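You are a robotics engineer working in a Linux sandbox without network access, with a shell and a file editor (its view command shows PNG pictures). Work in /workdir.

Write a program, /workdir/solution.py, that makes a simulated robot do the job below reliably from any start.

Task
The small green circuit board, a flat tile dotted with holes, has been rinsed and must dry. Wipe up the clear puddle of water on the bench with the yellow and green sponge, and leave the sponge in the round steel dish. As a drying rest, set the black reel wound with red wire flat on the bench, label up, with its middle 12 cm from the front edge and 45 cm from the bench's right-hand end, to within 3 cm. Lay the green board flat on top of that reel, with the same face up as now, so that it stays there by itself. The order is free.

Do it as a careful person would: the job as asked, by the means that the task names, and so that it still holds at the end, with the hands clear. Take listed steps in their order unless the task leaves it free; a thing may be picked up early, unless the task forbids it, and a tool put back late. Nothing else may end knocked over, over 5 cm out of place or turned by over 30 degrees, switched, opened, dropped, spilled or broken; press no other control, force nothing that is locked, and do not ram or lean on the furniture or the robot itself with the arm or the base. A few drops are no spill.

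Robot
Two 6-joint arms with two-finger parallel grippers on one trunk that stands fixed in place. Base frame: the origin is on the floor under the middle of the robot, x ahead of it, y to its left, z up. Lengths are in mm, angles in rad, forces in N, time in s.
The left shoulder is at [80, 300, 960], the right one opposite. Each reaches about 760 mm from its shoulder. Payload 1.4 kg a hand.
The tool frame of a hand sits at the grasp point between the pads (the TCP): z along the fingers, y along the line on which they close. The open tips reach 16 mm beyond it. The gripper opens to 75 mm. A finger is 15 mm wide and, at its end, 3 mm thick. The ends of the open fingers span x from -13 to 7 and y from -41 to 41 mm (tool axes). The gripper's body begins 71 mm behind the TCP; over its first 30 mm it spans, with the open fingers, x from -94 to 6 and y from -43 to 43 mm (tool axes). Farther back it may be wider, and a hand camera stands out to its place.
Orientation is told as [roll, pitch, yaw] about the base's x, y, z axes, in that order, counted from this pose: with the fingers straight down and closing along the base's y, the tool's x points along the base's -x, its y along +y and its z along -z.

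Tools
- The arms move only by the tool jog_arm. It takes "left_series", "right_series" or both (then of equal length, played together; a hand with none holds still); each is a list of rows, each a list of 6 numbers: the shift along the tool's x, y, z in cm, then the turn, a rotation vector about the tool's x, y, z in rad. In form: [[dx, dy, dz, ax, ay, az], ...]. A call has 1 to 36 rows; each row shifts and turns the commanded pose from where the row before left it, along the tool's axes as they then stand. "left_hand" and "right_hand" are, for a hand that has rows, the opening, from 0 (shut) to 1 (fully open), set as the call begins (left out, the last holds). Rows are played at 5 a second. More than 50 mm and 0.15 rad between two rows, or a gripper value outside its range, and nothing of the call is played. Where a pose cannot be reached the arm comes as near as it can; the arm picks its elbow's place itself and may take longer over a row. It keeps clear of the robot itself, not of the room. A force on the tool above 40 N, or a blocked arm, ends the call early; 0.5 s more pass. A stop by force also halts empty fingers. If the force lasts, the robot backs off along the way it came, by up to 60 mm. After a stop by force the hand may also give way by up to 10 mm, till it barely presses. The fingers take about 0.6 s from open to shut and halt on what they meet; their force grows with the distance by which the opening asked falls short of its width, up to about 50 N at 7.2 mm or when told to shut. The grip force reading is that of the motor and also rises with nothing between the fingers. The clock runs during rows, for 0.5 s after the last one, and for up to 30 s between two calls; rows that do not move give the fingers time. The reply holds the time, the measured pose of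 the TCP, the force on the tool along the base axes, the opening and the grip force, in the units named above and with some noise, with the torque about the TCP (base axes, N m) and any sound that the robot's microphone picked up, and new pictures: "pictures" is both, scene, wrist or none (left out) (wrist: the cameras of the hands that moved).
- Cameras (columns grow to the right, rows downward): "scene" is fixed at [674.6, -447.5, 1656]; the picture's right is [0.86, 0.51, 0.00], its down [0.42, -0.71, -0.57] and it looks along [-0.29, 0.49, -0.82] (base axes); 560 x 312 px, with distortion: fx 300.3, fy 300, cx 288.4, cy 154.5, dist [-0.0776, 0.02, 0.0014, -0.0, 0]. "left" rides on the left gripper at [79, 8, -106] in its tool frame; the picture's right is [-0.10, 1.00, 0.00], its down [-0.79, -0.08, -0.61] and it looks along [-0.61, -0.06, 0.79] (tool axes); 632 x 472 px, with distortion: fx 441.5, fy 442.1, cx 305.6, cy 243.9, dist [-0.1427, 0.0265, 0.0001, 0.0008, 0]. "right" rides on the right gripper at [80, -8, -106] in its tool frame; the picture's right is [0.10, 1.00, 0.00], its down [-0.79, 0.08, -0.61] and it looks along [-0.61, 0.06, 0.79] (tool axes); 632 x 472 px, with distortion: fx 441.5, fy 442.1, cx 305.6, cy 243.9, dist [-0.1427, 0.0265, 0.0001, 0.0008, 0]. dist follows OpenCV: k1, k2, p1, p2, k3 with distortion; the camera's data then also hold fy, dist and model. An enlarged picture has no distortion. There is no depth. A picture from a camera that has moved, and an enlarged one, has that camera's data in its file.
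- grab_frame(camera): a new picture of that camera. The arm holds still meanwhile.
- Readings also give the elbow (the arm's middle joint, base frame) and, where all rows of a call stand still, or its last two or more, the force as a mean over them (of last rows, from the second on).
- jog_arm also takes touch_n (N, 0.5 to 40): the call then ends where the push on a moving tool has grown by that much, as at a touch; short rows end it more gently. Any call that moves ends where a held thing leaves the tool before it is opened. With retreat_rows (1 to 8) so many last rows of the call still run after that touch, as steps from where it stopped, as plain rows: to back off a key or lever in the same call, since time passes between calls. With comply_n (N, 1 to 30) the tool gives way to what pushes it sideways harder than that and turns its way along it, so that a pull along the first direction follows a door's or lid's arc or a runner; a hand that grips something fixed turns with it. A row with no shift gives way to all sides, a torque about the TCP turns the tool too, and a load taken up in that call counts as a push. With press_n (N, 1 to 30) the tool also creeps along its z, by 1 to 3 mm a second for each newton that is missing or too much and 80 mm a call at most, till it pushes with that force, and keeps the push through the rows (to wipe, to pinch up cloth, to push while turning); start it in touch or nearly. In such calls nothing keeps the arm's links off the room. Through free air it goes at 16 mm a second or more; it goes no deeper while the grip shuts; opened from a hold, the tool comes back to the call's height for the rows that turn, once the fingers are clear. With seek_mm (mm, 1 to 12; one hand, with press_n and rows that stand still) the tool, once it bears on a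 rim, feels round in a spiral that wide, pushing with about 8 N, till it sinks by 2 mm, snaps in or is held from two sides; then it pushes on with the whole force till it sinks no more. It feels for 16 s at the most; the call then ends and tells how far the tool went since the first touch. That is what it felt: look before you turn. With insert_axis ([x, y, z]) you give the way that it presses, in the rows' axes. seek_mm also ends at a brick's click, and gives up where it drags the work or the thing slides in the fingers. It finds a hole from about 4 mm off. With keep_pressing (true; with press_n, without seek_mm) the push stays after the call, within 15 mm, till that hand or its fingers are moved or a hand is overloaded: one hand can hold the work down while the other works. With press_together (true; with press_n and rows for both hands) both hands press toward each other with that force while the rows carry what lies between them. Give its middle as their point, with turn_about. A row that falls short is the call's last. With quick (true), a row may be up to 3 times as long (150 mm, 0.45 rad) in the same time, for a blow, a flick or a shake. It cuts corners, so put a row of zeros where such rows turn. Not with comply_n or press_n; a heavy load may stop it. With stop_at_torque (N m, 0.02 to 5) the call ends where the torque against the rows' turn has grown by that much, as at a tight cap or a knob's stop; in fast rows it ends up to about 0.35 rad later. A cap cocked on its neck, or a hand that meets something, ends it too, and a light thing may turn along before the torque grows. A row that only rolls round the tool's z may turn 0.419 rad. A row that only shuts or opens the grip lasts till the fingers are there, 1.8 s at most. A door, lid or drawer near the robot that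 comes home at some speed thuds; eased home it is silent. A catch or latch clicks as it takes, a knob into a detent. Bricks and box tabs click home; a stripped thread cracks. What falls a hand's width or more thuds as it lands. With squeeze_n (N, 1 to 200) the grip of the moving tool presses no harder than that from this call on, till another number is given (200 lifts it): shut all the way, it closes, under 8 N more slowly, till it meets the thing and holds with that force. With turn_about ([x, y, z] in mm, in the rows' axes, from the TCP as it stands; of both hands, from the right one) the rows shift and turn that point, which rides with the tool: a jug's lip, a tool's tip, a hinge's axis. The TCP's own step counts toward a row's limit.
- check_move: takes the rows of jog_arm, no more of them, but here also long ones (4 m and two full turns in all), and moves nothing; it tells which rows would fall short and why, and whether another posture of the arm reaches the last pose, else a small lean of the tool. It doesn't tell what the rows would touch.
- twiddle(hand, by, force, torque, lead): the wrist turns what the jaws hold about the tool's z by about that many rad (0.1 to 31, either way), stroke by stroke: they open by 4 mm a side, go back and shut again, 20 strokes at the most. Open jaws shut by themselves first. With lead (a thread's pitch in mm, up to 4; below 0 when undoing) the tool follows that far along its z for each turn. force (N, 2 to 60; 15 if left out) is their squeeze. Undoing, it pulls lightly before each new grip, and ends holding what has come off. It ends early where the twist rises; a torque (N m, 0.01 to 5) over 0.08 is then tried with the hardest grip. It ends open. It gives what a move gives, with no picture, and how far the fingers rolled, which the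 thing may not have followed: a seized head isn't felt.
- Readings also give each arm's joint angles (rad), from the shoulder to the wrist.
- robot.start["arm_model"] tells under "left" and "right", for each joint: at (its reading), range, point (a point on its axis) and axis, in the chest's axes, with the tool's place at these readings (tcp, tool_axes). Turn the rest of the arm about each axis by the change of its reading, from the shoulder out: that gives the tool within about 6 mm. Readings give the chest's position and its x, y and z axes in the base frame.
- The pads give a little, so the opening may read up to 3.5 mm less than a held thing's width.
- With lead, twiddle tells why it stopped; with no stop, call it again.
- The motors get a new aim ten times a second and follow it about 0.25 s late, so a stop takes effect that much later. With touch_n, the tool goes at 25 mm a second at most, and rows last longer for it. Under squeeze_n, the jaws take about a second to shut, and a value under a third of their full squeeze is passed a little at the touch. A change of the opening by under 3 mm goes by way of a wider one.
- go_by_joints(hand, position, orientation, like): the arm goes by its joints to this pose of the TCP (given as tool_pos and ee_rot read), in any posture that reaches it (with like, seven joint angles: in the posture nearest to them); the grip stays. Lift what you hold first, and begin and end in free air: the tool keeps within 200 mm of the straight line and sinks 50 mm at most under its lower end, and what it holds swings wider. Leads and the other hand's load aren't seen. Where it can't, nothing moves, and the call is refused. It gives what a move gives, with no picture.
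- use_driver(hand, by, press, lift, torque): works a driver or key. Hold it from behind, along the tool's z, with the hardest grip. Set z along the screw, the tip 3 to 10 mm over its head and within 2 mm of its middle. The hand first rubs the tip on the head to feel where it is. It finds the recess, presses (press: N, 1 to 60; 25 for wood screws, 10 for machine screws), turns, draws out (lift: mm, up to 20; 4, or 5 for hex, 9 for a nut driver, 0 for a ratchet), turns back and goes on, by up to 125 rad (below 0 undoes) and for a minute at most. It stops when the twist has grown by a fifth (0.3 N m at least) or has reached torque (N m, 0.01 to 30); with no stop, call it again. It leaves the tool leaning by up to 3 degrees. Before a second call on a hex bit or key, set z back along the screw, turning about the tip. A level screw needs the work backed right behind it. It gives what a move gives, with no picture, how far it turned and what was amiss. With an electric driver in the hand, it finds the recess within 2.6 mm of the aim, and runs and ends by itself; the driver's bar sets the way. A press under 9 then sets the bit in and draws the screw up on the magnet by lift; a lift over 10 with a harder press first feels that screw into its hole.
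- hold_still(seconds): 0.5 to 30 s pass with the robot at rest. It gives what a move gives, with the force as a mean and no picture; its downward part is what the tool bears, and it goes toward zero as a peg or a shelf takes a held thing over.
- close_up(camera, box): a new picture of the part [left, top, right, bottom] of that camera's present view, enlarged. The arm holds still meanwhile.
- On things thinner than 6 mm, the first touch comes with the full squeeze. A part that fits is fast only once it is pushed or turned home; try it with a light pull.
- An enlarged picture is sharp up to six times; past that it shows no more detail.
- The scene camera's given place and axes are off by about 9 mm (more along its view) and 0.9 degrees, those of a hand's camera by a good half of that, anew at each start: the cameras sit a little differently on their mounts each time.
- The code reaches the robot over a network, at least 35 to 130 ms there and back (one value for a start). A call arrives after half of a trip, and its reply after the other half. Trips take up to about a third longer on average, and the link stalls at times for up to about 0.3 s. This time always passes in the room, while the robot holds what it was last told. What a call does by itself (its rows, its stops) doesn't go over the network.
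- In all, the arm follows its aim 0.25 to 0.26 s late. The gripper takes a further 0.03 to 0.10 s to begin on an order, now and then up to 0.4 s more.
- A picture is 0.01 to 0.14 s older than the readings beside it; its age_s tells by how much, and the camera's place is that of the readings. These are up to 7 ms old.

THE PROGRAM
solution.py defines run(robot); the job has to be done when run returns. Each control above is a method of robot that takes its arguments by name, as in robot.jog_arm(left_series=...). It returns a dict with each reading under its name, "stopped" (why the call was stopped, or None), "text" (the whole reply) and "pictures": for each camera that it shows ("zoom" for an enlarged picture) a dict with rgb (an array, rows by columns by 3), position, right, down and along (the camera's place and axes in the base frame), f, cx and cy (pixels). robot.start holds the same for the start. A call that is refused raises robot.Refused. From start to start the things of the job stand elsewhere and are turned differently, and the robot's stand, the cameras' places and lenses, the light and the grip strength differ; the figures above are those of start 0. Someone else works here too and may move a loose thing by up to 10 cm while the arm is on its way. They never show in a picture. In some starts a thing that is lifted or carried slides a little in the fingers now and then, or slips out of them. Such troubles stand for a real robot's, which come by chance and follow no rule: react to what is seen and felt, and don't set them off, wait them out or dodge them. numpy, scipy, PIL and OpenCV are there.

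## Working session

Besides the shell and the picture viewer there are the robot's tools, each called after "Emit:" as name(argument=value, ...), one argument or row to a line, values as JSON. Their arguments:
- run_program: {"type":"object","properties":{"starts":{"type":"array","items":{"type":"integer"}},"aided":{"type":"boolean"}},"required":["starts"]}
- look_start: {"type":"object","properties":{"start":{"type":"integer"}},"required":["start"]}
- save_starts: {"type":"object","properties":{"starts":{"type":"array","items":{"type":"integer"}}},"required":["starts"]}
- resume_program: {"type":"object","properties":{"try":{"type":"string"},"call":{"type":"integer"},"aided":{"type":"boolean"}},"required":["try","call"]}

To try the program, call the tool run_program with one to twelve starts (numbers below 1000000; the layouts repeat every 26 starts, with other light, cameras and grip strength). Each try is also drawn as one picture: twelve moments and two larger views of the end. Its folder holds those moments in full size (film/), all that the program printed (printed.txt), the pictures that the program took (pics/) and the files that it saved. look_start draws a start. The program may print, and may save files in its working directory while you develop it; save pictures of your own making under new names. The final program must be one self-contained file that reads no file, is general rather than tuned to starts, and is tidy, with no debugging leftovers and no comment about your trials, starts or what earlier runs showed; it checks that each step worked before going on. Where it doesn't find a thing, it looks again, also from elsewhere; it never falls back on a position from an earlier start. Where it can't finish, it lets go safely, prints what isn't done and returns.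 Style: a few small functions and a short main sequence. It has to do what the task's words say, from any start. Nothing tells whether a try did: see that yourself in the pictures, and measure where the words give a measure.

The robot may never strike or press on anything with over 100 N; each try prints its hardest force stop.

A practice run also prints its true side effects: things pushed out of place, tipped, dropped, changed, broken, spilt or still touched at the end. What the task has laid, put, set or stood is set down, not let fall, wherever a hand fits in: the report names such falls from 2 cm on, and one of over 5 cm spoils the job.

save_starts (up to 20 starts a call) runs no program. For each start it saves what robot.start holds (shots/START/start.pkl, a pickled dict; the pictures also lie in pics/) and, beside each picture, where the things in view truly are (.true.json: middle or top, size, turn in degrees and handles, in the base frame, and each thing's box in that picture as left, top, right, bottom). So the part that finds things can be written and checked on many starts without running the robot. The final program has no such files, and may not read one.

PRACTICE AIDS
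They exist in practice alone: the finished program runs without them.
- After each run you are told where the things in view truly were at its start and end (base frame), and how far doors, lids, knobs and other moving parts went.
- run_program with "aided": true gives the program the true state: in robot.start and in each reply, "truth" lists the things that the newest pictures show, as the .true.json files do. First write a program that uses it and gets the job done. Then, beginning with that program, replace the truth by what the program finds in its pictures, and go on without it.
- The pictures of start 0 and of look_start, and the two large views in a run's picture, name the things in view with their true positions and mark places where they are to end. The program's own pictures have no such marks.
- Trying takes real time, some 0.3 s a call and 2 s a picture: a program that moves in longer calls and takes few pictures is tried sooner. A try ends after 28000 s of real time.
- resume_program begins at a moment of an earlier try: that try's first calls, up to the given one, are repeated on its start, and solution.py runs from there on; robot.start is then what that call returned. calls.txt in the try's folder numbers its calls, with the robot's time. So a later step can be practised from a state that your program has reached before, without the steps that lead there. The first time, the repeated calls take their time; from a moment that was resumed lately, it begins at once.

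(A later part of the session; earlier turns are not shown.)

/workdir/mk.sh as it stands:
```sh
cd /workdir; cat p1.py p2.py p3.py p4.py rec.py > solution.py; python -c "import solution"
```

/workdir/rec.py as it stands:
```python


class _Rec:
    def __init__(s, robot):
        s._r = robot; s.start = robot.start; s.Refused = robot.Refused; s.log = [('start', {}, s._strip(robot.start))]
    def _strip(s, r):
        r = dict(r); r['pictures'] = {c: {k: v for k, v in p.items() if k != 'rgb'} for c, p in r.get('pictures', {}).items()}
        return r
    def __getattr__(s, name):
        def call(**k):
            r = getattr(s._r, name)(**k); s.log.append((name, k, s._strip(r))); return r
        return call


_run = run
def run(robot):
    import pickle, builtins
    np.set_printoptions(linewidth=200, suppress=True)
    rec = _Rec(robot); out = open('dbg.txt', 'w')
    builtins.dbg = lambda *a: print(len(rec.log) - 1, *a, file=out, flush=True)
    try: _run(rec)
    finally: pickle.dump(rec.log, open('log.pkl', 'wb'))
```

```bash
cd /workdir && sh mk.sh && wc -l p1.py p2.py p3.py p4.py rec.py && cat p1.py
```

```text
  269 p1.py
  235 p2.py
  288 p3.py
  420 p4.py
   22 rec.py
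 1234 total
"""Wipe up the puddle, leave the sponge in the dish, set the reel in its place and lay the board on it.

Lengths are in mm and angles in rad. A pose is a pair (position, axes) in the base frame.
The arms and cameras are not quite where they are read, so every outline that is fitted in a
picture updates one Gaussian belief about those errors and about the places of the things.
"""
import itertools
import math
from collections import namedtuple
from contextlib import suppress

import cv2
import numpy as np
from scipy.ndimage import gaussian_filter1d, map_coordinates

BENCH_Z = 860.0
UP = np.array([0.0, 0.0, 1.0])
DEG = np.pi / 180
OPEN = 75.0
TIP = np.array([4.5, 39.3, 15.0])


# ---------------------------------------------------------------- geometry

def turn(vector):
    """The rotation matrix of a rotation vector."""
    x, y, z = map(float, vector)
    angle = math.hypot(x, y, z) + 1e-12
    x, y, z, cos, sin = x / angle, y / angle, z / angle, math.cos(angle), math.sin(angle)
    rest = 1 - cos
    return np.array([[cos + x * x * rest, x * y * rest - z * sin, x * z * rest + y * sin],
                     [x * y * rest + z * sin, cos + y * y * rest, y * z * rest - x * sin],
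                     [x * z * rest - y * sin, y * z * rest + x * sin, cos + z * z * rest]])


def unit(vector):
    return vector / np.linalg.norm(vector)


def turn_vector(axes):
    return cv2.Rodrigues(axes)[0].ravel()


def tool_axes(yaw, lean, roll=0.0):
    """Fingers that point down, leaning by `lean` toward the heading `yaw`."""
    return turn(UP * yaw) @ turn([0, -lean, 0]) @ turn([roll, 0, 0]) @ np.diag([-1.0, 1.0, -1.0])


def ring(radius, z, count=36):
    angle = np.linspace(0, 2 * np.pi, count, endpoint=False)
    return np.c_[radius * np.cos(angle), radius * np.sin(angle), np.full(count, z)]


def slab(length, width, corner, low, high):
    """Points round a box with rounded upright edges."""
    points = np.vstack([ring(corner, z, 16) @ turn(UP * np.pi / 16) for z in (low, high)])
    return points + np.sign(points) * [length / 2 - corner, width / 2 - corner, 0]


def placed(points, place):
    """A thing's own points in the base frame; place is x, y, z, yaw, two tilts and a size error."""
    axes = turn([place[4], place[5], 0]) @ turn(UP * place[3])
    return points * (1 + place[6]) @ axes.T + place[:3]


SIZE = {"sponge": (96, 66, 32), "board": (70, 50, 6.6), "reel": (56, 56, 27), "dish": (150, 150, 42)}
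# The part of each thing whose outline is fitted, from the middle of its foot.
OUTLINE = {"sponge": slab(96, 66, 8, 26, 32),
           "board": slab(70, 50, 0.1, 5, 6.6),
           "reel": np.vstack([ring(27.9, z) for z in (0, 27)])}


# ---------------------------------------------------------------- belief

class Belief:
    """Mean and covariance of the cameras' and arms' errors and of the things' places."""

    ARM = np.r_[np.array([0.5, 0.5, 0.5, 3, 3, 3]) * DEG, 6, 6, 6, 5, 5, 7, np.full(3, 0.4 * DEG)]
    UNKNOWN = np.full(4, 1e3)
    SPREAD = {"left": ARM, "right": ARM, "sponge": UNKNOWN, "board": UNKNOWN, "reel": UNKNOWN, "seen": np.ones(7)}

    def __init__(self):
        spread = np.concatenate(list(self.SPREAD.values()))
        ends = np.cumsum([len(part) for part in self.SPREAD.values()])
        self.at = dict(zip(self.SPREAD, np.split(np.arange(len(spread)), ends[:-1])))
        self.mean, self.cov = np.zeros(len(spread)), np.diag(spread ** 2)

    def __getitem__(self, name):
        return self.mean[self.at[name]]

    def restarted(self, name, value, spread):
        """Mean and covariance with one part known anew and apart from the rest."""
        mean, cov, at = self.mean.copy(), self.cov.copy(), self.at[name]
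        cov[at, :] = cov[:, at] = 0
        mean[at], cov[at, at] = value, np.square(spread)
        return mean, cov

    def expect(self, name, place):
        """A thing has been moved, to about this place."""
        self.mean, self.cov = self.restarted(name, place, self.UNKNOWN)

    def drift(self, side, travel):
        """An arm's errors change a little with its posture."""
        at = self.at[side][:9]
        self.cov[at, at] += min(travel, 2) * (self.ARM[:9] * 0.08) ** 2

    def merge(self, name):
        """Take the thing just seen as `name`; if it has not moved, that ties the two views together."""
        old, new = self.at[name], self.at["seen"][:4]
        self.mean[old[3]] += np.round((self.mean[new[3]] - self.mean[old[3]]) / np.pi) * np.pi
        rows = np.zeros((4, len(self.mean)))
        rows[range(4), new], rows[range(4), old] = 1, -1
        rows = rows[:2] if name == "reel" else rows[[0, 1, 3]]
        noise = np.diag(np.square([1.5, 1.5, 0.5 * DEG][:len(rows)]))
        gap, spread = rows @ self.mean, rows @ self.cov @ rows.T + noise
        if gap @ np.linalg.solve(spread, gap) < 14:
            gain = self.cov @ rows.T @ np.linalg.inv(spread)
            self.mean, self.cov = self.mean - gain @ gap, self.cov - gain @ rows @ self.cov
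        self.mean[old] = self.mean[new]
        self.cov[old, :] = self.cov[new, :]
        self.cov[:, old] = self.cov[:, new]


def kalman_step(prior, cov, now, free, misfit, noise):
    """One round of an iterated Kalman update; misfit(mean) hangs on the entries `free` only."""
    error = misfit(now)
    slope = np.zeros((len(error), len(now)))
    for i in free:
        slope[:, i] = (misfit(now + 1e-5 * (np.arange(len(now)) == i)) - error) / 1e-5
    gain = np.linalg.solve(slope @ cov @ slope.T + np.diag(noise ** 2), slope @ cov).T
    cov = cov - gain @ slope @ cov
    return prior - gain @ (error + slope @ (prior - now)), (cov + cov.T) / 2


# ---------------------------------------------------------------- arm model

class Chain:
    """An arm's six joints, as robot.start tells them."""

    def __init__(self, start, side):
        model, chest = start["arm_model"][side], np.array(start["chest position"])
        self.used = [i for i, (low, high) in enumerate(model["range"]) if high > low]
        self.start, self.range, self.points, self.axes = (
            np.array(model[key])[self.used] for key in ("at", "range", "point", "axis"))
        self.range[2, 0] = 0.25  # keeps the elbow bent
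        self.points = self.points + chest
        self.tcp, self.tool = model["tcp"] + chest, turn(turn_vector(np.array(model["tool_axes"]).T))

    def forward(self, joints, with_jacobian=False):
        """The tool's pose at these joint angles."""
        axes, shift, pivots, spins = np.eye(3), np.zeros(3), [], []
        for point, axis, angle in zip(self.points, self.axes, joints - self.start):
            pivots.append(axes @ point + shift)
            spins.append(axes @ axis)
            axes = axes @ turn(axis * angle)
            shift = pivots[-1] - axes @ point
        pose = axes @ self.tcp + shift, axes @ self.tool
        if with_jacobian:
            return *pose, np.hstack([np.cross(spins, pose[0] - pivots), spins]).T
        return pose

    def offset(self, errors):
        """The tool's shift that is not due to the joints' errors."""
        return errors[6:9] + self.tcp - self.forward(self.start + errors[:6])[0]

    def true_pose(self, pose, joints, errors):
        read, true = self.forward(joints), self.forward(joints + errors[:6])
        return pose[0] + true[0] - read[0] + self.offset(errors), true[1] @ read[1].T @ pose[1]

    def inverse(self, pose, joints, errors, margin=0.02):
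        """Joint readings that bring the true tool nearest to the pose, and how far it falls short."""
        target, weight = pose[0] - self.offset(errors), np.repeat([1.0, 100.0], 3)
        for _ in range(25):
            tcp, axes, jacobian = self.forward(joints + errors[:6], True)
            gap = np.r_[target - tcp, turn_vector(pose[1] @ axes.T)] * weight
            if np.linalg.norm(gap) < 0.05:
                break
            jacobian = jacobian * weight[:, None]
            for _ in range(2):
                step = jacobian.T @ np.linalg.solve(jacobian @ jacobian.T + 60 * np.eye(6), gap)
                step *= min(1, 0.4 / (np.abs(step).max() + 1e-9))
                moved = np.clip(joints + step, self.range[:, 0] + margin, self.range[:, 1] - margin)
                jacobian = jacobian * (np.abs(moved - joints) > 1e-9)
            joints = np.clip(joints + step, self.range[:, 0] + margin, self.range[:, 1] - margin)
        return joints, np.linalg.norm(gap)


def read_pose(reply, side):
    roll, pitch, yaw = reply[side + "_ee_rot"]
    return np.array(reply[side + "_tool_pos"]), tool_axes(yaw, -pitch, roll)


# ---------------------------------------------------------------- pictures

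class View:
    """A hand camera's picture that knows, by the belief, where it was truly taken from."""

    def __init__(self, picture, side, reply, belief, chain):
        self.side, self.belief, self.chain = side, belief, chain
        self.rgb = picture["rgb"].astype(np.float32)
        self.size = np.array(self.rgb.shape[1::-1])
        self.focal, self.middle = np.array([picture["f"], picture["fy"]]), np.array([picture["cx"], picture["cy"]])
        self.bend = picture["dist"][:2]
        axes = np.transpose([picture["right"], picture["down"], picture["along"]])
        self.given = np.array(picture["position"]), turn(turn_vector(axes))
        self.read, self.opening = read_pose(reply, side), reply[side + "_gripper_width"]
        self.joints = np.array(reply[side + "_joint angles"])[chain.used]
        self.known = None, None
        self.mask_hand()

    def tool(self, mean=None):
        mean = self.belief.mean if mean is None else mean
        return self.chain.true_pose(self.read, self.joints, mean[self.belief.at[self.side]])

    def pose(self, mean=None):
        """The camera's true pose; the last six of an arm's errors are those of the camera's mount."""
        errors = (self.belief.mean if mean is None else mean)[self.belief.at[self.side]]
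        if not np.array_equal(errors, self.known[0]):
            tcp, tool = self.tool(mean)
            change = tool @ self.read[1].T
            position, axes = tcp + change @ (self.given[0] - self.read[0]), change @ self.given[1]
            self.known = errors, (position + axes @ errors[-6:-3], axes @ turn(errors[-3:]))
        return self.known[1]

    def project(self, points, mean=None):
        position, axes = self.pose(mean)
        local = (np.asarray(points) - position) @ axes
        flat = local[..., :2] / np.maximum(local[..., 2:], 1.0)
        square = np.minimum((flat ** 2).sum(-1, keepdims=True), 1.6)
        return flat * (1 + self.bend[0] * square + self.bend[1] * square ** 2) * self.focal + self.middle

    def scale(self, point):
        """Pixels per mm at a point."""
        return self.focal[0] / np.linalg.norm(point - self.pose()[0])

    def covered_by(self, points):
        mask = np.zeros(self.rgb.shape[:2], np.uint8)
        return cv2.fillConvexPoly(mask, cv2.convexHull(self.project(points).astype(np.int32)), 1) > 0

    def hide(self, points):
        """Leave out what lies behind these points."""
        self.clear &= ~self.covered_by(points)

    def mask_hand(self):
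        self.clear = np.ones(self.rgb.shape[:2], bool)
        tcp, axes = self.tool()
        for part in [(FINGER + [0, self.opening / 2, 0]) * [1, side, 1] for side in (1, -1)] + [PALM]:
            self.hide(part @ axes.T + tcp)

    def sees(self, pixels):
        inside = ((pixels >= 2) & (pixels < self.size - 3)).all(-1)
        at = np.where(inside[..., None], pixels, 0).round().astype(int)
        return inside & self.clear[at[..., 1], at[..., 0]]

    def colours(self, points, blur):
        """The colours at a grid of points, blurred by so many mm, and which of them are seen."""
        pixels = self.project(points).astype(np.float32)
        smooth = cv2.GaussianBlur(self.rgb, (0, 0), max(0.5, blur * self.scale(points.mean((0, 1)))))
        return cv2.remap(smooth, pixels[..., 0], pixels[..., 1], cv2.INTER_LINEAR), self.sees(pixels)

    def from_above(self, low, high, z, step=2.0):
        """The level plane z between two corners: its points, their colours, and which are seen."""
        x, y = np.meshgrid(*(np.arange(a, b, step) for a, b in zip(low, high)), indexing="ij")
        points = np.dstack([x, y, np.full_like(x, z)])
        return points, *self.colours(points, 0.3 * step)


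FINGER = np.array([[6, -1, 18], [6, 4.5, 18], [-14, -1, 16], [-75, -1, -71], [7, 30, -62], [7, 11, -8], [7, -1, -62]])
PALM = np.array([[x, y, -71] for x in (-100, 10) for y in (-70, 70)] + [[10, y, -90] for y in (-70, 70)])
```

```bash
cd /workdir && cat p2.py
```

```text
def find_fingertips(grey):
    """The two fingertips in a hand camera's picture in which the open fingers are the dark things."""
    grey = cv2.GaussianBlur(grey, (0, 0), 0.8)[:350]
    across = gaussian_filter1d(grey[-18:].mean(0), 10)
    tips = []
    for first, last in ((60, 260), (360, 560)):
        column = first + across[first:last].argmin()
        level = 0.62 * across[column] + 0.38 * np.median(grey[120:200, 250:350])
        labels = cv2.connectedComponents((grey < level).astype(np.uint8))[1]
        rows, columns = np.nonzero(labels == labels[-9, column])
        top = rows < rows.min() + 6
        tips.append([columns[top].mean(), rows[top].mean()])
    return np.array(tips)


def fit_mount(views):
    """Learn how a hand camera sits on its mount, from where its pictures show the fingertips."""
    view, belief = views[0], views[0].belief
    greys = [v.rgb.mean(2) / np.percentile(v.rgb.mean(2), 75) for v in views]
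    tips = find_fingertips(np.max(greys, 0))

    def misfit(mean):
        tcp, axes = view.tool(mean)
        return (view.project(TIP * [[1, -1, 1], [1, 1, 1]] @ axes.T + tcp, mean) - tips).ravel()

    mean = belief.mean
    for _ in range(3):
        mean, cov = kalman_step(belief.mean, belief.cov, mean, belief.at[view.side][-6:], misfit, np.full(4, 0.7))
    if np.abs(misfit(mean)).max() > 1.5 or np.abs(mean - belief.mean).max() > 30:
        return False
    belief.mean, belief.cov = mean, cov
    return True


def likeness(name, rgb):
    """A grey picture that is brighter on the thing than round it."""
    return -rgb[..., 1] if name == "reel" else rgb[..., 1] - rgb[..., 0]


def outline_samples(view, name, mean, count=90):
    """Points of the thing's own frame that lie on its outline in the picture, and the outward normals there."""
    points = OUTLINE[name]
    pixels = view.project(placed(points, mean[view.belief.at["seen"]]), mean)
    first = cv2.convexHull(pixels.astype(np.float32), returnPoints=False).ravel()
    second = np.roll(first, -1)
    sides = pixels[second] - pixels[first]
    lengths = np.linalg.norm(sides, axis=1) * (points[first, 2] == points[second, 2]) + 1e-9
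    along = np.interp(np.arange(0.5, count) / count * lengths.sum(), np.r_[0, lengths.cumsum()], range(len(first) + 1))
    side, share = along.astype(int), along[:, None] % 1
    normals = sides[side, ::-1] * [1, -1] / np.linalg.norm(sides[side], axis=1)[:, None]
    return points[first[side]] * (1 - share) + points[second[side]] * share, normals


def find_edges(grey, pixels, normals, reach):
    """Where the picture falls off most steeply along each normal, and how steeply."""
    steps = np.linspace(-1.5, 1.5, 61) * reach
    lines = pixels[:, None] + steps[None, :, None] * normals[:, None]
    profile = map_coordinates(grey, lines.T[::-1], order=1, mode="nearest").T
    fall = -gaussian_filter1d(profile, 3, axis=1, order=1) * np.exp(-0.5 * (steps / reach) ** 2)
    best = fall.argmax(1)
    return pixels + steps[best, None] * normals, fall.max(1) * 7.5


def fit_outline(view, name, guess, slack, least):
    """Fit a thing near the guess (x, y, z, yaw); slack tells how far its height and tilt may be off.

    Returns the share of its visible outline that fits, and the mean and covariance that follow.
    The share is zero unless `least` of the 90 points on the outline fit.
    """
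    belief, seen = view.belief, view.belief.at["seen"]
    size_error = {"sponge": 0.015, "board": 0.004, "reel": 0.01}[name]
    spread = [50, 50, slack[0], 1e-3 if name == "reel" else 1, slack[1], slack[1], size_error]
    prior, prior_cov = belief.restarted("seen", np.r_[guess, 0, 0, 0], spread)
    mean, scale = prior, view.scale(guess[:3])
    grey = cv2.GaussianBlur(likeness(name, view.rgb), (0, 0), 0.8)
    if name == "board":
        grey = cv2.morphologyEx(grey, cv2.MORPH_CLOSE, np.ones((int(1.5 * scale) * 2 + 1,) * 2))
    for reach in np.maximum(np.array([9, 7, 5, 3.5, 2.5, 1.5, 1.5]) * scale, 3):
        points, normals = outline_samples(view, name, mean)
        pixels = view.project(placed(points, mean[seen]), mean)
        edges, steep = find_edges(grey, pixels, normals, reach)
        visible = view.sees(pixels) & view.sees(edges)
        use = visible & (steep > max(4, 0.25 * np.percentile(steep, 70)))
        if use.sum() < 25:
            return 0, None, None

        def misfit(state):
            return ((view.project(placed(points, state[seen]), state) - edges) * normals).sum(1)[use]

        for _ in range(2):
            noise = 0.3 * reach * (1 + (misfit(mean) / (0.6 * reach)) ** 2)
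            mean, cov = kalman_step(prior, prior_cov, mean, np.r_[belief.at[view.side], seen], misfit, noise)
    strain = (mean - prior) @ np.linalg.solve(prior_cov + 1e-10 * np.eye(len(mean)), mean - prior)
    fitting = (np.abs(misfit(mean)) < max(1.0, 0.8 * scale)).sum()
    share = fitting / visible.sum()
    dbg(name, view.side, 'share %.2f strain %.1f vis %d rms %.2f' % (share, strain, visible.sum(), np.median(np.abs(misfit(mean))) / scale), mean[seen].round(3))
    return share * (strain < 30 and fitting >= least), mean, cov


def gap(name, points, place):
    """How far points lie outside the thing's footprint."""
    local = (points[..., :2] - place[:2]) @ turn(UP * place[3])[:2, :2]
    if name in ("reel", "dish"):
        return np.linalg.norm(local, axis=-1) - SIZE[name][0] / 2
    return (np.abs(local) - np.array(SIZE[name][:2]) / 2).max(-1)


def is_red(rgb):
    return (rgb[..., 0] > 1.7 * rgb[..., 1] + 8) & (rgb[..., 2] > 0.65 * rgb[..., 1])


def search_red(view, low, high, z):
    """Where the reel may stand, by the patches of red that may be the near side of its wire."""
    points, rgb, seen = view.from_above(low, high, z + 10)
    count, labels = cv2.connectedComponents((is_red(rgb) & seen).astype(np.uint8))
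    patches = sorted((points[labels == label][:, :2] for label in range(1, count)), key=len, reverse=True)
    middles = [patch.mean(0) for patch in patches[:5] if len(patch) > 15]
    return [np.r_[middle + 17 * unit(middle - view.pose()[0][:2]), z, 0] for middle in middles]


def search_green(view, name, low, high, z):
    """The likeliest few places of the sponge or the board, by colour and shape."""
    points, rgb, seen = view.from_above(low, high, z + SIZE[name][2])
    if seen.sum() < 400:
        return []
    tone = likeness(name, np.log(cv2.GaussianBlur(rgb, (0, 0), 1) + 3))
    like = np.where(seen, np.clip((tone - np.median(tone[seen]) - 0.05) / 0.15, 0, 1), 0.4).astype(np.float32)
    grid = np.dstack(np.mgrid[-70:71:2, -70:71:2])
    yaws, scores = np.arange(0, np.pi, 12 * DEG), []
    for yaw in yaws:
        outside = gap(name, grid, np.array([0, 0, 0, yaw]))
        core, border = outside < -3, (outside > 4) & (outside < 14)
        kernel = core / core.sum() - border / border.sum()
        scores.append(cv2.filter2D(like, -1, kernel.astype(np.float32)))
    best = np.max(scores, 0)
    peaks = np.argwhere((best == cv2.dilate(best, np.ones((25, 25)))) & (best > 0.3))
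    peaks = sorted(map(tuple, peaks), key=lambda peak: -best[peak])[:3]
    return [np.r_[points[peak][:2], z, yaws[np.argmax([score[peak] for score in scores])]] for peak in peaks]


def search(view, name, low, high, z):
    """Guesses (x, y, z, yaw) of where a thing stands at the height z between two corners."""
    return search_red(view, low, high, z) if name == "reel" else search_green(view, name, low, high, z)


def shows_red(view, place):
    """Whether there is red wire on what was fitted as the reel."""
    return is_red(view.rgb[view.covered_by(placed(OUTLINE["reel"], place)) & view.clear]).mean() > 0.004


def find_thing(view, name, guesses):
    """Mean and covariance after the best of the guesses (place, slack, least) that fit, or None."""
    best, fit = 0.8, None
    for guess in guesses:
        share, mean, cov = fit_outline(view, name, *guess)
        if share > best and (name != "reel" or shows_red(view, mean[view.belief.at["seen"]])):
            best, fit = share + 0.04, (mean, cov)
            if share > 0.9:
                break
    return fit


def find_dish(view, low, high, least=0.7):
    """Where the circle of the dish's rim fits best, and how well; `least` is the share of it to be seen."""
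    grid = np.mgrid[-80:80.1:1.25, -80:80.1:1.25]
    rim = np.exp(-0.5 * ((np.hypot(*grid) - 73.5) / 1.5) ** 2)
    rim, angle = rim / rim.sum(), 2 * np.arctan2(grid[1], grid[0])
    points, rgb, seen = view.from_above(np.add(low, -80), np.add(high, 80), BENCH_Z + SIZE["dish"][2], 1.25)
    dx, dy = np.gradient(np.log(rgb.mean(2) + 10))
    xx, yy, xy = (cv2.GaussianBlur(part, (0, 0), 1.0) for part in (dx * dx, dy * dy, dx * dy))
    weight = seen / (xx + yy + 0.02 ** 2)
    score = (cv2.filter2D((xx - yy) * weight, -1, rim * np.cos(angle))
             + cv2.filter2D(2 * xy * weight, -1, rim * np.sin(angle)))
    score = (score / np.maximum(cv2.filter2D(seen * 1.0, -1, rim), least))[64:-64, 64:-64]
    peak = np.unravel_index(score.argmax(), score.shape)
    dbg("dish", view.side, points[64:, 64:][peak], "%.2f" % score[peak])
    return score[peak], np.r_[points[64:, 64:][peak][:2], BENCH_Z, 0]


def find_water(view, low, high, things, least):
    """Points of the bench between two corners that are tinted by water, in patches of `least` mm2 or more."""
    points, rgb, seen = view.from_above(low, high, BENCH_Z, 1.5)
    camera = view.pose()[0]
    for name, place in things.items():
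        for height in np.linspace(0, SIZE[name][2], 4):
            seen &= gap(name, points + (camera - points) * height / (camera[2] - BENCH_Z), place) > 6
    if seen.sum() < 500:
        return []
    tone = np.log(cv2.GaussianBlur(rgb, (0, 0), 1.2) + 1)
    tone -= np.median(tone[seen], 0)
    blue, green = tone[..., 2] - tone[..., 0], tone[..., 1] - tone[..., 0]
    other = ~seen | (tone[..., 1] < -0.45) | (green > 0.14) | (blue < -0.12)
    wet = (blue > 0.035) & (cv2.dilate(other.astype(np.uint8), np.ones((5, 5))) == 0)
    wet = cv2.morphologyEx(wet.astype(np.uint8), cv2.MORPH_OPEN, np.ones((3, 3)))
    count, labels, stats, _ = cv2.connectedComponentsWithStats(wet)
    patches = []
    for label in range(1, count):
        patch = labels == label
        border = (cv2.dilate(patch.astype(np.uint8), np.ones((11, 11))) > 0) & ~patch
        step = np.median(blue[patch]) - np.median(blue[border])
        if stats[label, 4] * 1.5 ** 2 >= least:
            dbg("water", points[patch].mean(0).round(), stats[label, 4] * 2.25, "step %.3f other %.2f" % (step, other[border].mean()))
            if step > 0.03 and other[border].mean() < 0.25:
                patches.append(points[patch])
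    return sorted(patches, key=len, reverse=True)


def shows_film(view, water):
    """Whether the bench is still darker inside the outline of the water than just outside it."""
    outline = cv2.convexHull(water[:, :2].astype(np.float32))[:, 0]
    outward = (outline - outline.mean(0)) / np.linalg.norm(outline - outline.mean(0), axis=1)[:, None]
    pairs = np.array([np.c_[outline + k * outward, np.full(len(outline), BENCH_Z)] for k in (-5, 5)])
    rgb, seen = view.colours(pairs, 2)
    step = np.log(rgb[0].mean(1) + 1) - np.log(rgb[1].mean(1) + 1)
    dbg("film", seen.all(0).mean(), np.percentile(step, [10, 25, 50, 75, 90]).round(3))
    return seen.all(0).mean() < 0.6 or np.median(step[seen.all(0)]) < -0.015


def find_bench_side(views, low, high, z, axis):
    """Offset and slope of the bench's side across which `axis` (0 for x, 1 for y) leads onto it, or None."""
    found = []
    for view in views:
        points, rgb, seen = view.from_above(low, high, z)
        rise = gaussian_filter1d(np.log(rgb[..., 2] + 10), 1.2, axis=axis, order=1)
        rise *= cv2.erode(seen.astype(np.uint8), np.ones((7, 7)))
        found.append(points[(rise > 0.03) & (rise >= np.roll(rise, 1, axis)) & (rise >= np.roll(rise, -1, axis))])
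    across, along = np.vstack(found)[:, [axis, 1 - axis]].T
    lines = [(offset, slope) for slope in np.arange(-0.06, 0.061, 0.005) for offset in np.arange(low[axis], high[axis])]
    votes = [np.sum(np.abs(across - offset - slope * along) < 2.5) for offset, slope in lines]
    offset, slope = lines[np.argmax(votes)]
    near = np.abs(across - offset - slope * along) < 3.5
    dbg("side", axis, offset, slope, max(votes), len(across))
    return np.polyfit(along[near], across[near], 1)[::-1] if max(votes) > 20 else None
```

```bash
cd /workdir && cat p3.py
```

```text
# ---------------------------------------------------------------- moving

class Trouble(Exception):
    """A step has not worked."""


def between(first, second, share):
    return first[0] + (second[0] - first[0]) * share, first[1] @ turn(turn_vector(first[1].T @ second[1]) * share)


def distance(first, second, lever=230):
    """How far two poses are apart; a turn counts as the way of a lever's end."""
    return max(np.linalg.norm(second[0] - first[0]), lever * np.linalg.norm(turn_vector(first[1].T @ second[1])))


def shifted(pose, shift):
    return pose[0] + shift, pose[1]


def backed(pose, back, up=0.0):
    """The pose drawn back along the fingers and raised."""
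    return shifted(pose, up * UP - back * pose[1][:, 2])


class Arm:
    """Moves one arm to true poses, as far as the belief knows them."""

    def __init__(self, cell, side):
        self.cell, self.side, self.chain = cell, side, Chain(cell.robot.start, side)
        self.load = None

    def read(self, name):
        return np.array(self.cell.reply[f"{self.side}_{name}"])

    def joints(self):
        return self.read("joint angles")[self.chain.used]

    def pose(self):
        return self.chain.true_pose(read_pose(self.cell.reply, self.side), self.joints(), self.cell.belief[self.side])

    def heading(self, point):
        """The direction from the shoulder to a point."""
        x, y = point[:2] - self.chain.points[0, :2]
        return math.atan2(y, x)

    def solve(self, pose, joints=None, margin=0.02):
        joints = self.chain.start if joints is None else joints
        return self.chain.inverse(pose, joints, self.cell.belief[self.side], margin)

    def reaches(self, *poses):
        """Whether the arm gets to all these poses with its elbow well bent."""
        return all(short < 1 and joints[2] > 0.5 for joints, short in (self.solve(pose, margin=0.06) for pose in poses))

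    def jog(self, rows, **options):
        reply = self.cell.reply = self.cell.robot.jog_arm(**{self.side + "_series": rows}, **options)
        if "out of reach" in reply["text"]: dbg("REACH", self.side, [l for l in reply["text"].split("\n") if "out of reach" in l])
        if reply["stopped"]:
            raise Trouble(reply["stopped"])
        if self.load and self.read("gripper_width") < GRIP[self.load].least:
            raise Trouble(f"the {self.load} is not in the fingers")

    def play(self, path, step, **options):
        """Go through these joint readings in rows of `step` mm at most."""
        poses = [self.chain.forward(path[0])]
        for first, second in zip(path, path[1:]):
            marks = [self.chain.forward(joints) for joints in np.linspace(first, second, 5)]
            count = int(4 * max(map(distance, marks, marks[1:])) / step) + 1
            poses += [self.chain.forward(joints) for joints in np.linspace(first, second, count + 1)[1:]]
        rows = [[*a[1].T @ (b[0] - a[0]) / 10, *turn_vector(a[1].T @ b[1])] for a, b in zip(poses, poses[1:])]
        rows = np.vstack([rows, np.zeros(6)]).tolist()
        self.cell.belief.drift(self.side, np.abs(np.diff(path, axis=0)).sum())
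        for i in range(0, len(rows), 36):
            self.jog(rows[i:i + 36], **options)

    def swing(self, pose):
        """Go up out of the things' way, then by the joints through free air."""
        here = self.pose()
        if here[0][2] < BENCH_Z + 75:
            self.line(backed(here, 20, 12), backed(here, 20, max(12, BENCH_Z + 75 - here[0][2])))
        self.play([self.solve(self.pose(), self.joints(), 0)[0], self.solve(pose)[0]], 30)

    def line(self, *poses, step=15, **options):
        """Go in straight lines through the poses."""
        last = self.pose()
        path = [self.solve(last, self.joints(), 0)[0]]
        for pose in poses:
            count = int(distance(last, pose) / (0.9 * step)) + 1
            for share in np.arange(1, count + 1) / count:
                path.append(self.solve(between(last, pose, share), path[-1])[0])
            last = pose
        self.play(path, step, **options)

    def settle(self, pose, within, tries=4):
        """Go to the pose, and take up what the soft joints leave over."""
        for _ in range(tries):
            if distance(self.pose(), pose, 100) > within:
                self.line(pose, step=10)
                dbg("   settle", (self.pose()[0] - pose[0]).round(1), (turn_vector(self.pose()[1] @ pose[1].T) / DEG).round(1), self.read("force"))

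    def grip(self, width, force=15, load=None):
        """Open the fingers to a width, or shut them on a load."""
        self.load = load
        self.jog([[0.0] * 6] * 7, squeeze_n=force, **{self.side + "_hand": width / OPEN})
        dbg("grip", width, self.read("gripper_width"), self.read("grip_force"))


# ---------------------------------------------------------------- looking

HOME = {"left": (np.array([270.0, 330, 1000]), tool_axes(0, 0)),
        "right": (np.array([290.0, -300, 1010]), tool_axes(0, 0))}
LOOKOUTS = {"left": [(440, 220), (500, 80), (500, -60)], "right": [(440, -280), (500, -130), (500, 40)]}
CAMERA = np.array([79.0, 0, -106])
NEAR, FAR = np.array([290.0, -420.0]), np.array([720.0, 420.0])
FLAT, LOOSE = (0.5, 0.2 * DEG), (6, 6 * DEG)
RAISED = {"sponge": 12, "board": 24}


def is_raised(place):
    return place[2] > BENCH_Z + 3


def on_bench(place):
    return np.r_[place[:2], BENCH_Z, place[3]]


class Cell:
    """The robot and what it knows of the bench."""

    def __init__(self, robot):
        self.robot, self.reply, self.belief = robot, robot.start, Belief()
        self.arms = self.left, self.right = Arm(self, "left"), Arm(self, "right")
        self.seen, self.loose = set(), set()
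        self.dish = self.corner = self.water = None

    def place(self, name):
        return self.dish if name == "dish" else self.belief[name]

    def things(self, but=None):
        return {name: self.place(name) for name in sorted(self.seen - {but})}

    def other(self, arm):
        return self.left if arm is self.right else self.right

    def look(self, arm):
        picture = self.robot.grab_frame(camera=arm.side)["pictures"][arm.side]
        return View(picture, arm.side, self.reply, self.belief, arm.chain)

    def adopt(self, name, fit):
        if fit:
            self.belief.mean, self.belief.cov = fit
            self.belief.merge(name)
            self.seen.add(name)
        dbg("spot", name, self.belief["seen"].round(2) if fit else None)
        return bool(fit)

    def guesses_near(self, name, least):
        place = self.belief[name]
        if not is_raised(place) or name not in self.loose:
            yield on_bench(place), FLAT, least
        if name in self.loose:
            yield place, LOOSE, least

    def guesses_far(self, view, name, least):
        yield from ((place, FLAT, least) for place in search(view, name, NEAR, FAR, BENCH_Z))
        if name in self.loose:
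            yield from ((place, LOOSE, least) for place in search(view, name, NEAR, FAR, BENCH_Z + RAISED[name]))

    def hide_board(self, view, name):
        """Leave the board out of a picture in which it may cover the reel; whether that was done."""
        if name != "reel" or "board" not in self.loose or not self.spot(view, "board"):
            return False
        view.hide(placed(slab(75, 55, 1, -2, 10), self.belief["seen"]))
        return True

    def confirm(self, view, name):
        """Find a thing again near the place where it is believed to be."""
        least = 22 if self.hide_board(view, name) else 40
        return self.adopt(name, find_thing(view, name, self.guesses_near(name, least)))

    def discover(self, view, name):
        """Find a thing anywhere in a picture that shows it whole."""
        return self.adopt(name, find_thing(view, name, self.guesses_far(view, name, 80)))

    def spot(self, view, name):
        """Find a thing where it was, or else anywhere in a picture."""
        if name == "dish":
            return self.spot_dish([view])
        least = 22 if self.hide_board(view, name) else 50
        near = self.guesses_near(name, least) if name in self.seen else []
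        return self.adopt(name, find_thing(view, name, itertools.chain(near, self.guesses_far(view, name, 68))))

    def spot_dish(self, views):
        score, place = max((find_dish(view, NEAR, FAR) for view in views), key=lambda found: found[0])
        if score > 0.5:
            self.dish, self.seen = place, self.seen | {"dish"}
        return score > 0.5

    def touch(self, name, place):
        """A hand moves a thing to about this place; the sponge and the board may then lie raised and tilted."""
        self.belief.expect(name, place)
        self.loose |= RAISED.keys() & {name}


def park(arm):
    if not arm.load and distance(arm.pose(), HOME[arm.side]) > 40:
        arm.swing(HOME[arm.side])


def face(cell, arm, point, away=300):
    """A picture that shows a point of the bench well, clear of the fingers, from as near as the arm gets."""
    park(cell.other(arm))
    for far, lean in itertools.product(range(away, 900, 50), np.arange(0, 41, 5) * DEG):
        axes = tool_axes(arm.heading(np.array(point)), lean)
        pose = np.r_[point[:2], BENCH_Z] - axes @ (CAMERA + far * np.array([-0.38, 0, 0.925])), axes
        if pose[0][2] > BENCH_Z + 80 and arm.reaches(pose):
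            arm.swing(pose)
            break
    return cell.look(arm)


def locate(cell, name):
    """Look for a thing where it was last, and then all over the bench."""
    arms = [arm for arm in (cell.arms[::-1] if name in ("sponge", "dish") else cell.arms) if not arm.load]
    looks = [(arm, cell.place(name), away) for arm in arms for away in (280, 380) if name in cell.seen]
    looks += [(arm, (x + more, y), 350) for more in (0, 120) for arm in arms for x, y in LOOKOUTS[arm.side]]
    for arm, point, away in looks:
        view = face(cell, arm, point, away)
        if cell.spot(view, name):
            return view
    raise Trouble(f"the {name} is not to be seen")


def look_round(cell, arm, shift):
    """Pictures of the arm's half of the bench; they also tell how its camera sits."""
    arm.swing(HOME[arm.side])
    views = [cell.look(arm)] + [face(cell, arm, np.add(point, shift), 350) for point in LOOKOUTS[arm.side]]
    if not fit_mount(views):
        raise Trouble(f"the {arm.side} camera does not show its fingertips")
    for view in views:
        view.mask_hand()
    return views


def find_corner(cell, views):
    """The bench's front right corner."""
    front = find_bench_side(views, (230, -340), (480, 300), BENCH_Z - 30, 0)
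    if front is None:
        raise Trouble("the bench's front edge is not to be seen")
    for y in (-410, -370, -450):
        view = face(cell, cell.right, (front[0] + 60, y), 350)
        end = find_bench_side([view], (front[0] + 15, -560), (front[0] + 180, -280), BENCH_Z - 3, 1)
        if end is not None:
            y = end @ [1, front[0] + 80]
            return np.array([front @ [1, y + 450], y, BENCH_Z, 0])
    raise Trouble("the bench's end is not to be seen")


def find_puddle(cell, views):
    """The points of the puddle: the largest patch of water that a closer look bears out."""
    low, high = cell.corner[:2] + [10, 20], cell.corner[:2] + [280, 900]
    patches = [patch for view in views for patch in find_water(view, low, high, cell.things(), 500)]
    for patch in sorted(patches, key=len, reverse=True)[:3]:
        view = face(cell, cell.left, patch.mean(0))
        near = find_water(view, np.maximum(patch.mean(0)[:2] - 100, low), patch.mean(0)[:2] + 100, cell.things(), 500)
        if near:
            return near[0]
    raise Trouble("the puddle is not to be seen")


def take_stock(cell, views):
    for view, name in itertools.product(views, ("reel", "board", "sponge")):
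        cell.discover(view, name)
    cell.spot_dish(views[4:])


def survey(cell, shift):
    """Learn how the cameras sit and where everything is, from lookouts shifted by so much."""
    cell.belief, cell.seen = Belief(), set()
    views = look_round(cell, cell.left, shift) + look_round(cell, cell.right, shift)
    take_stock(cell, views)
    for name in sorted(SIZE.keys() - cell.seen):
        locate(cell, name)
    cell.corner = find_corner(cell, views)
    cell.water = find_puddle(cell, views)
    dbg("SURVEY", cell.corner, cell.things(), cell.water.mean(0), len(cell.water))
    return True
```

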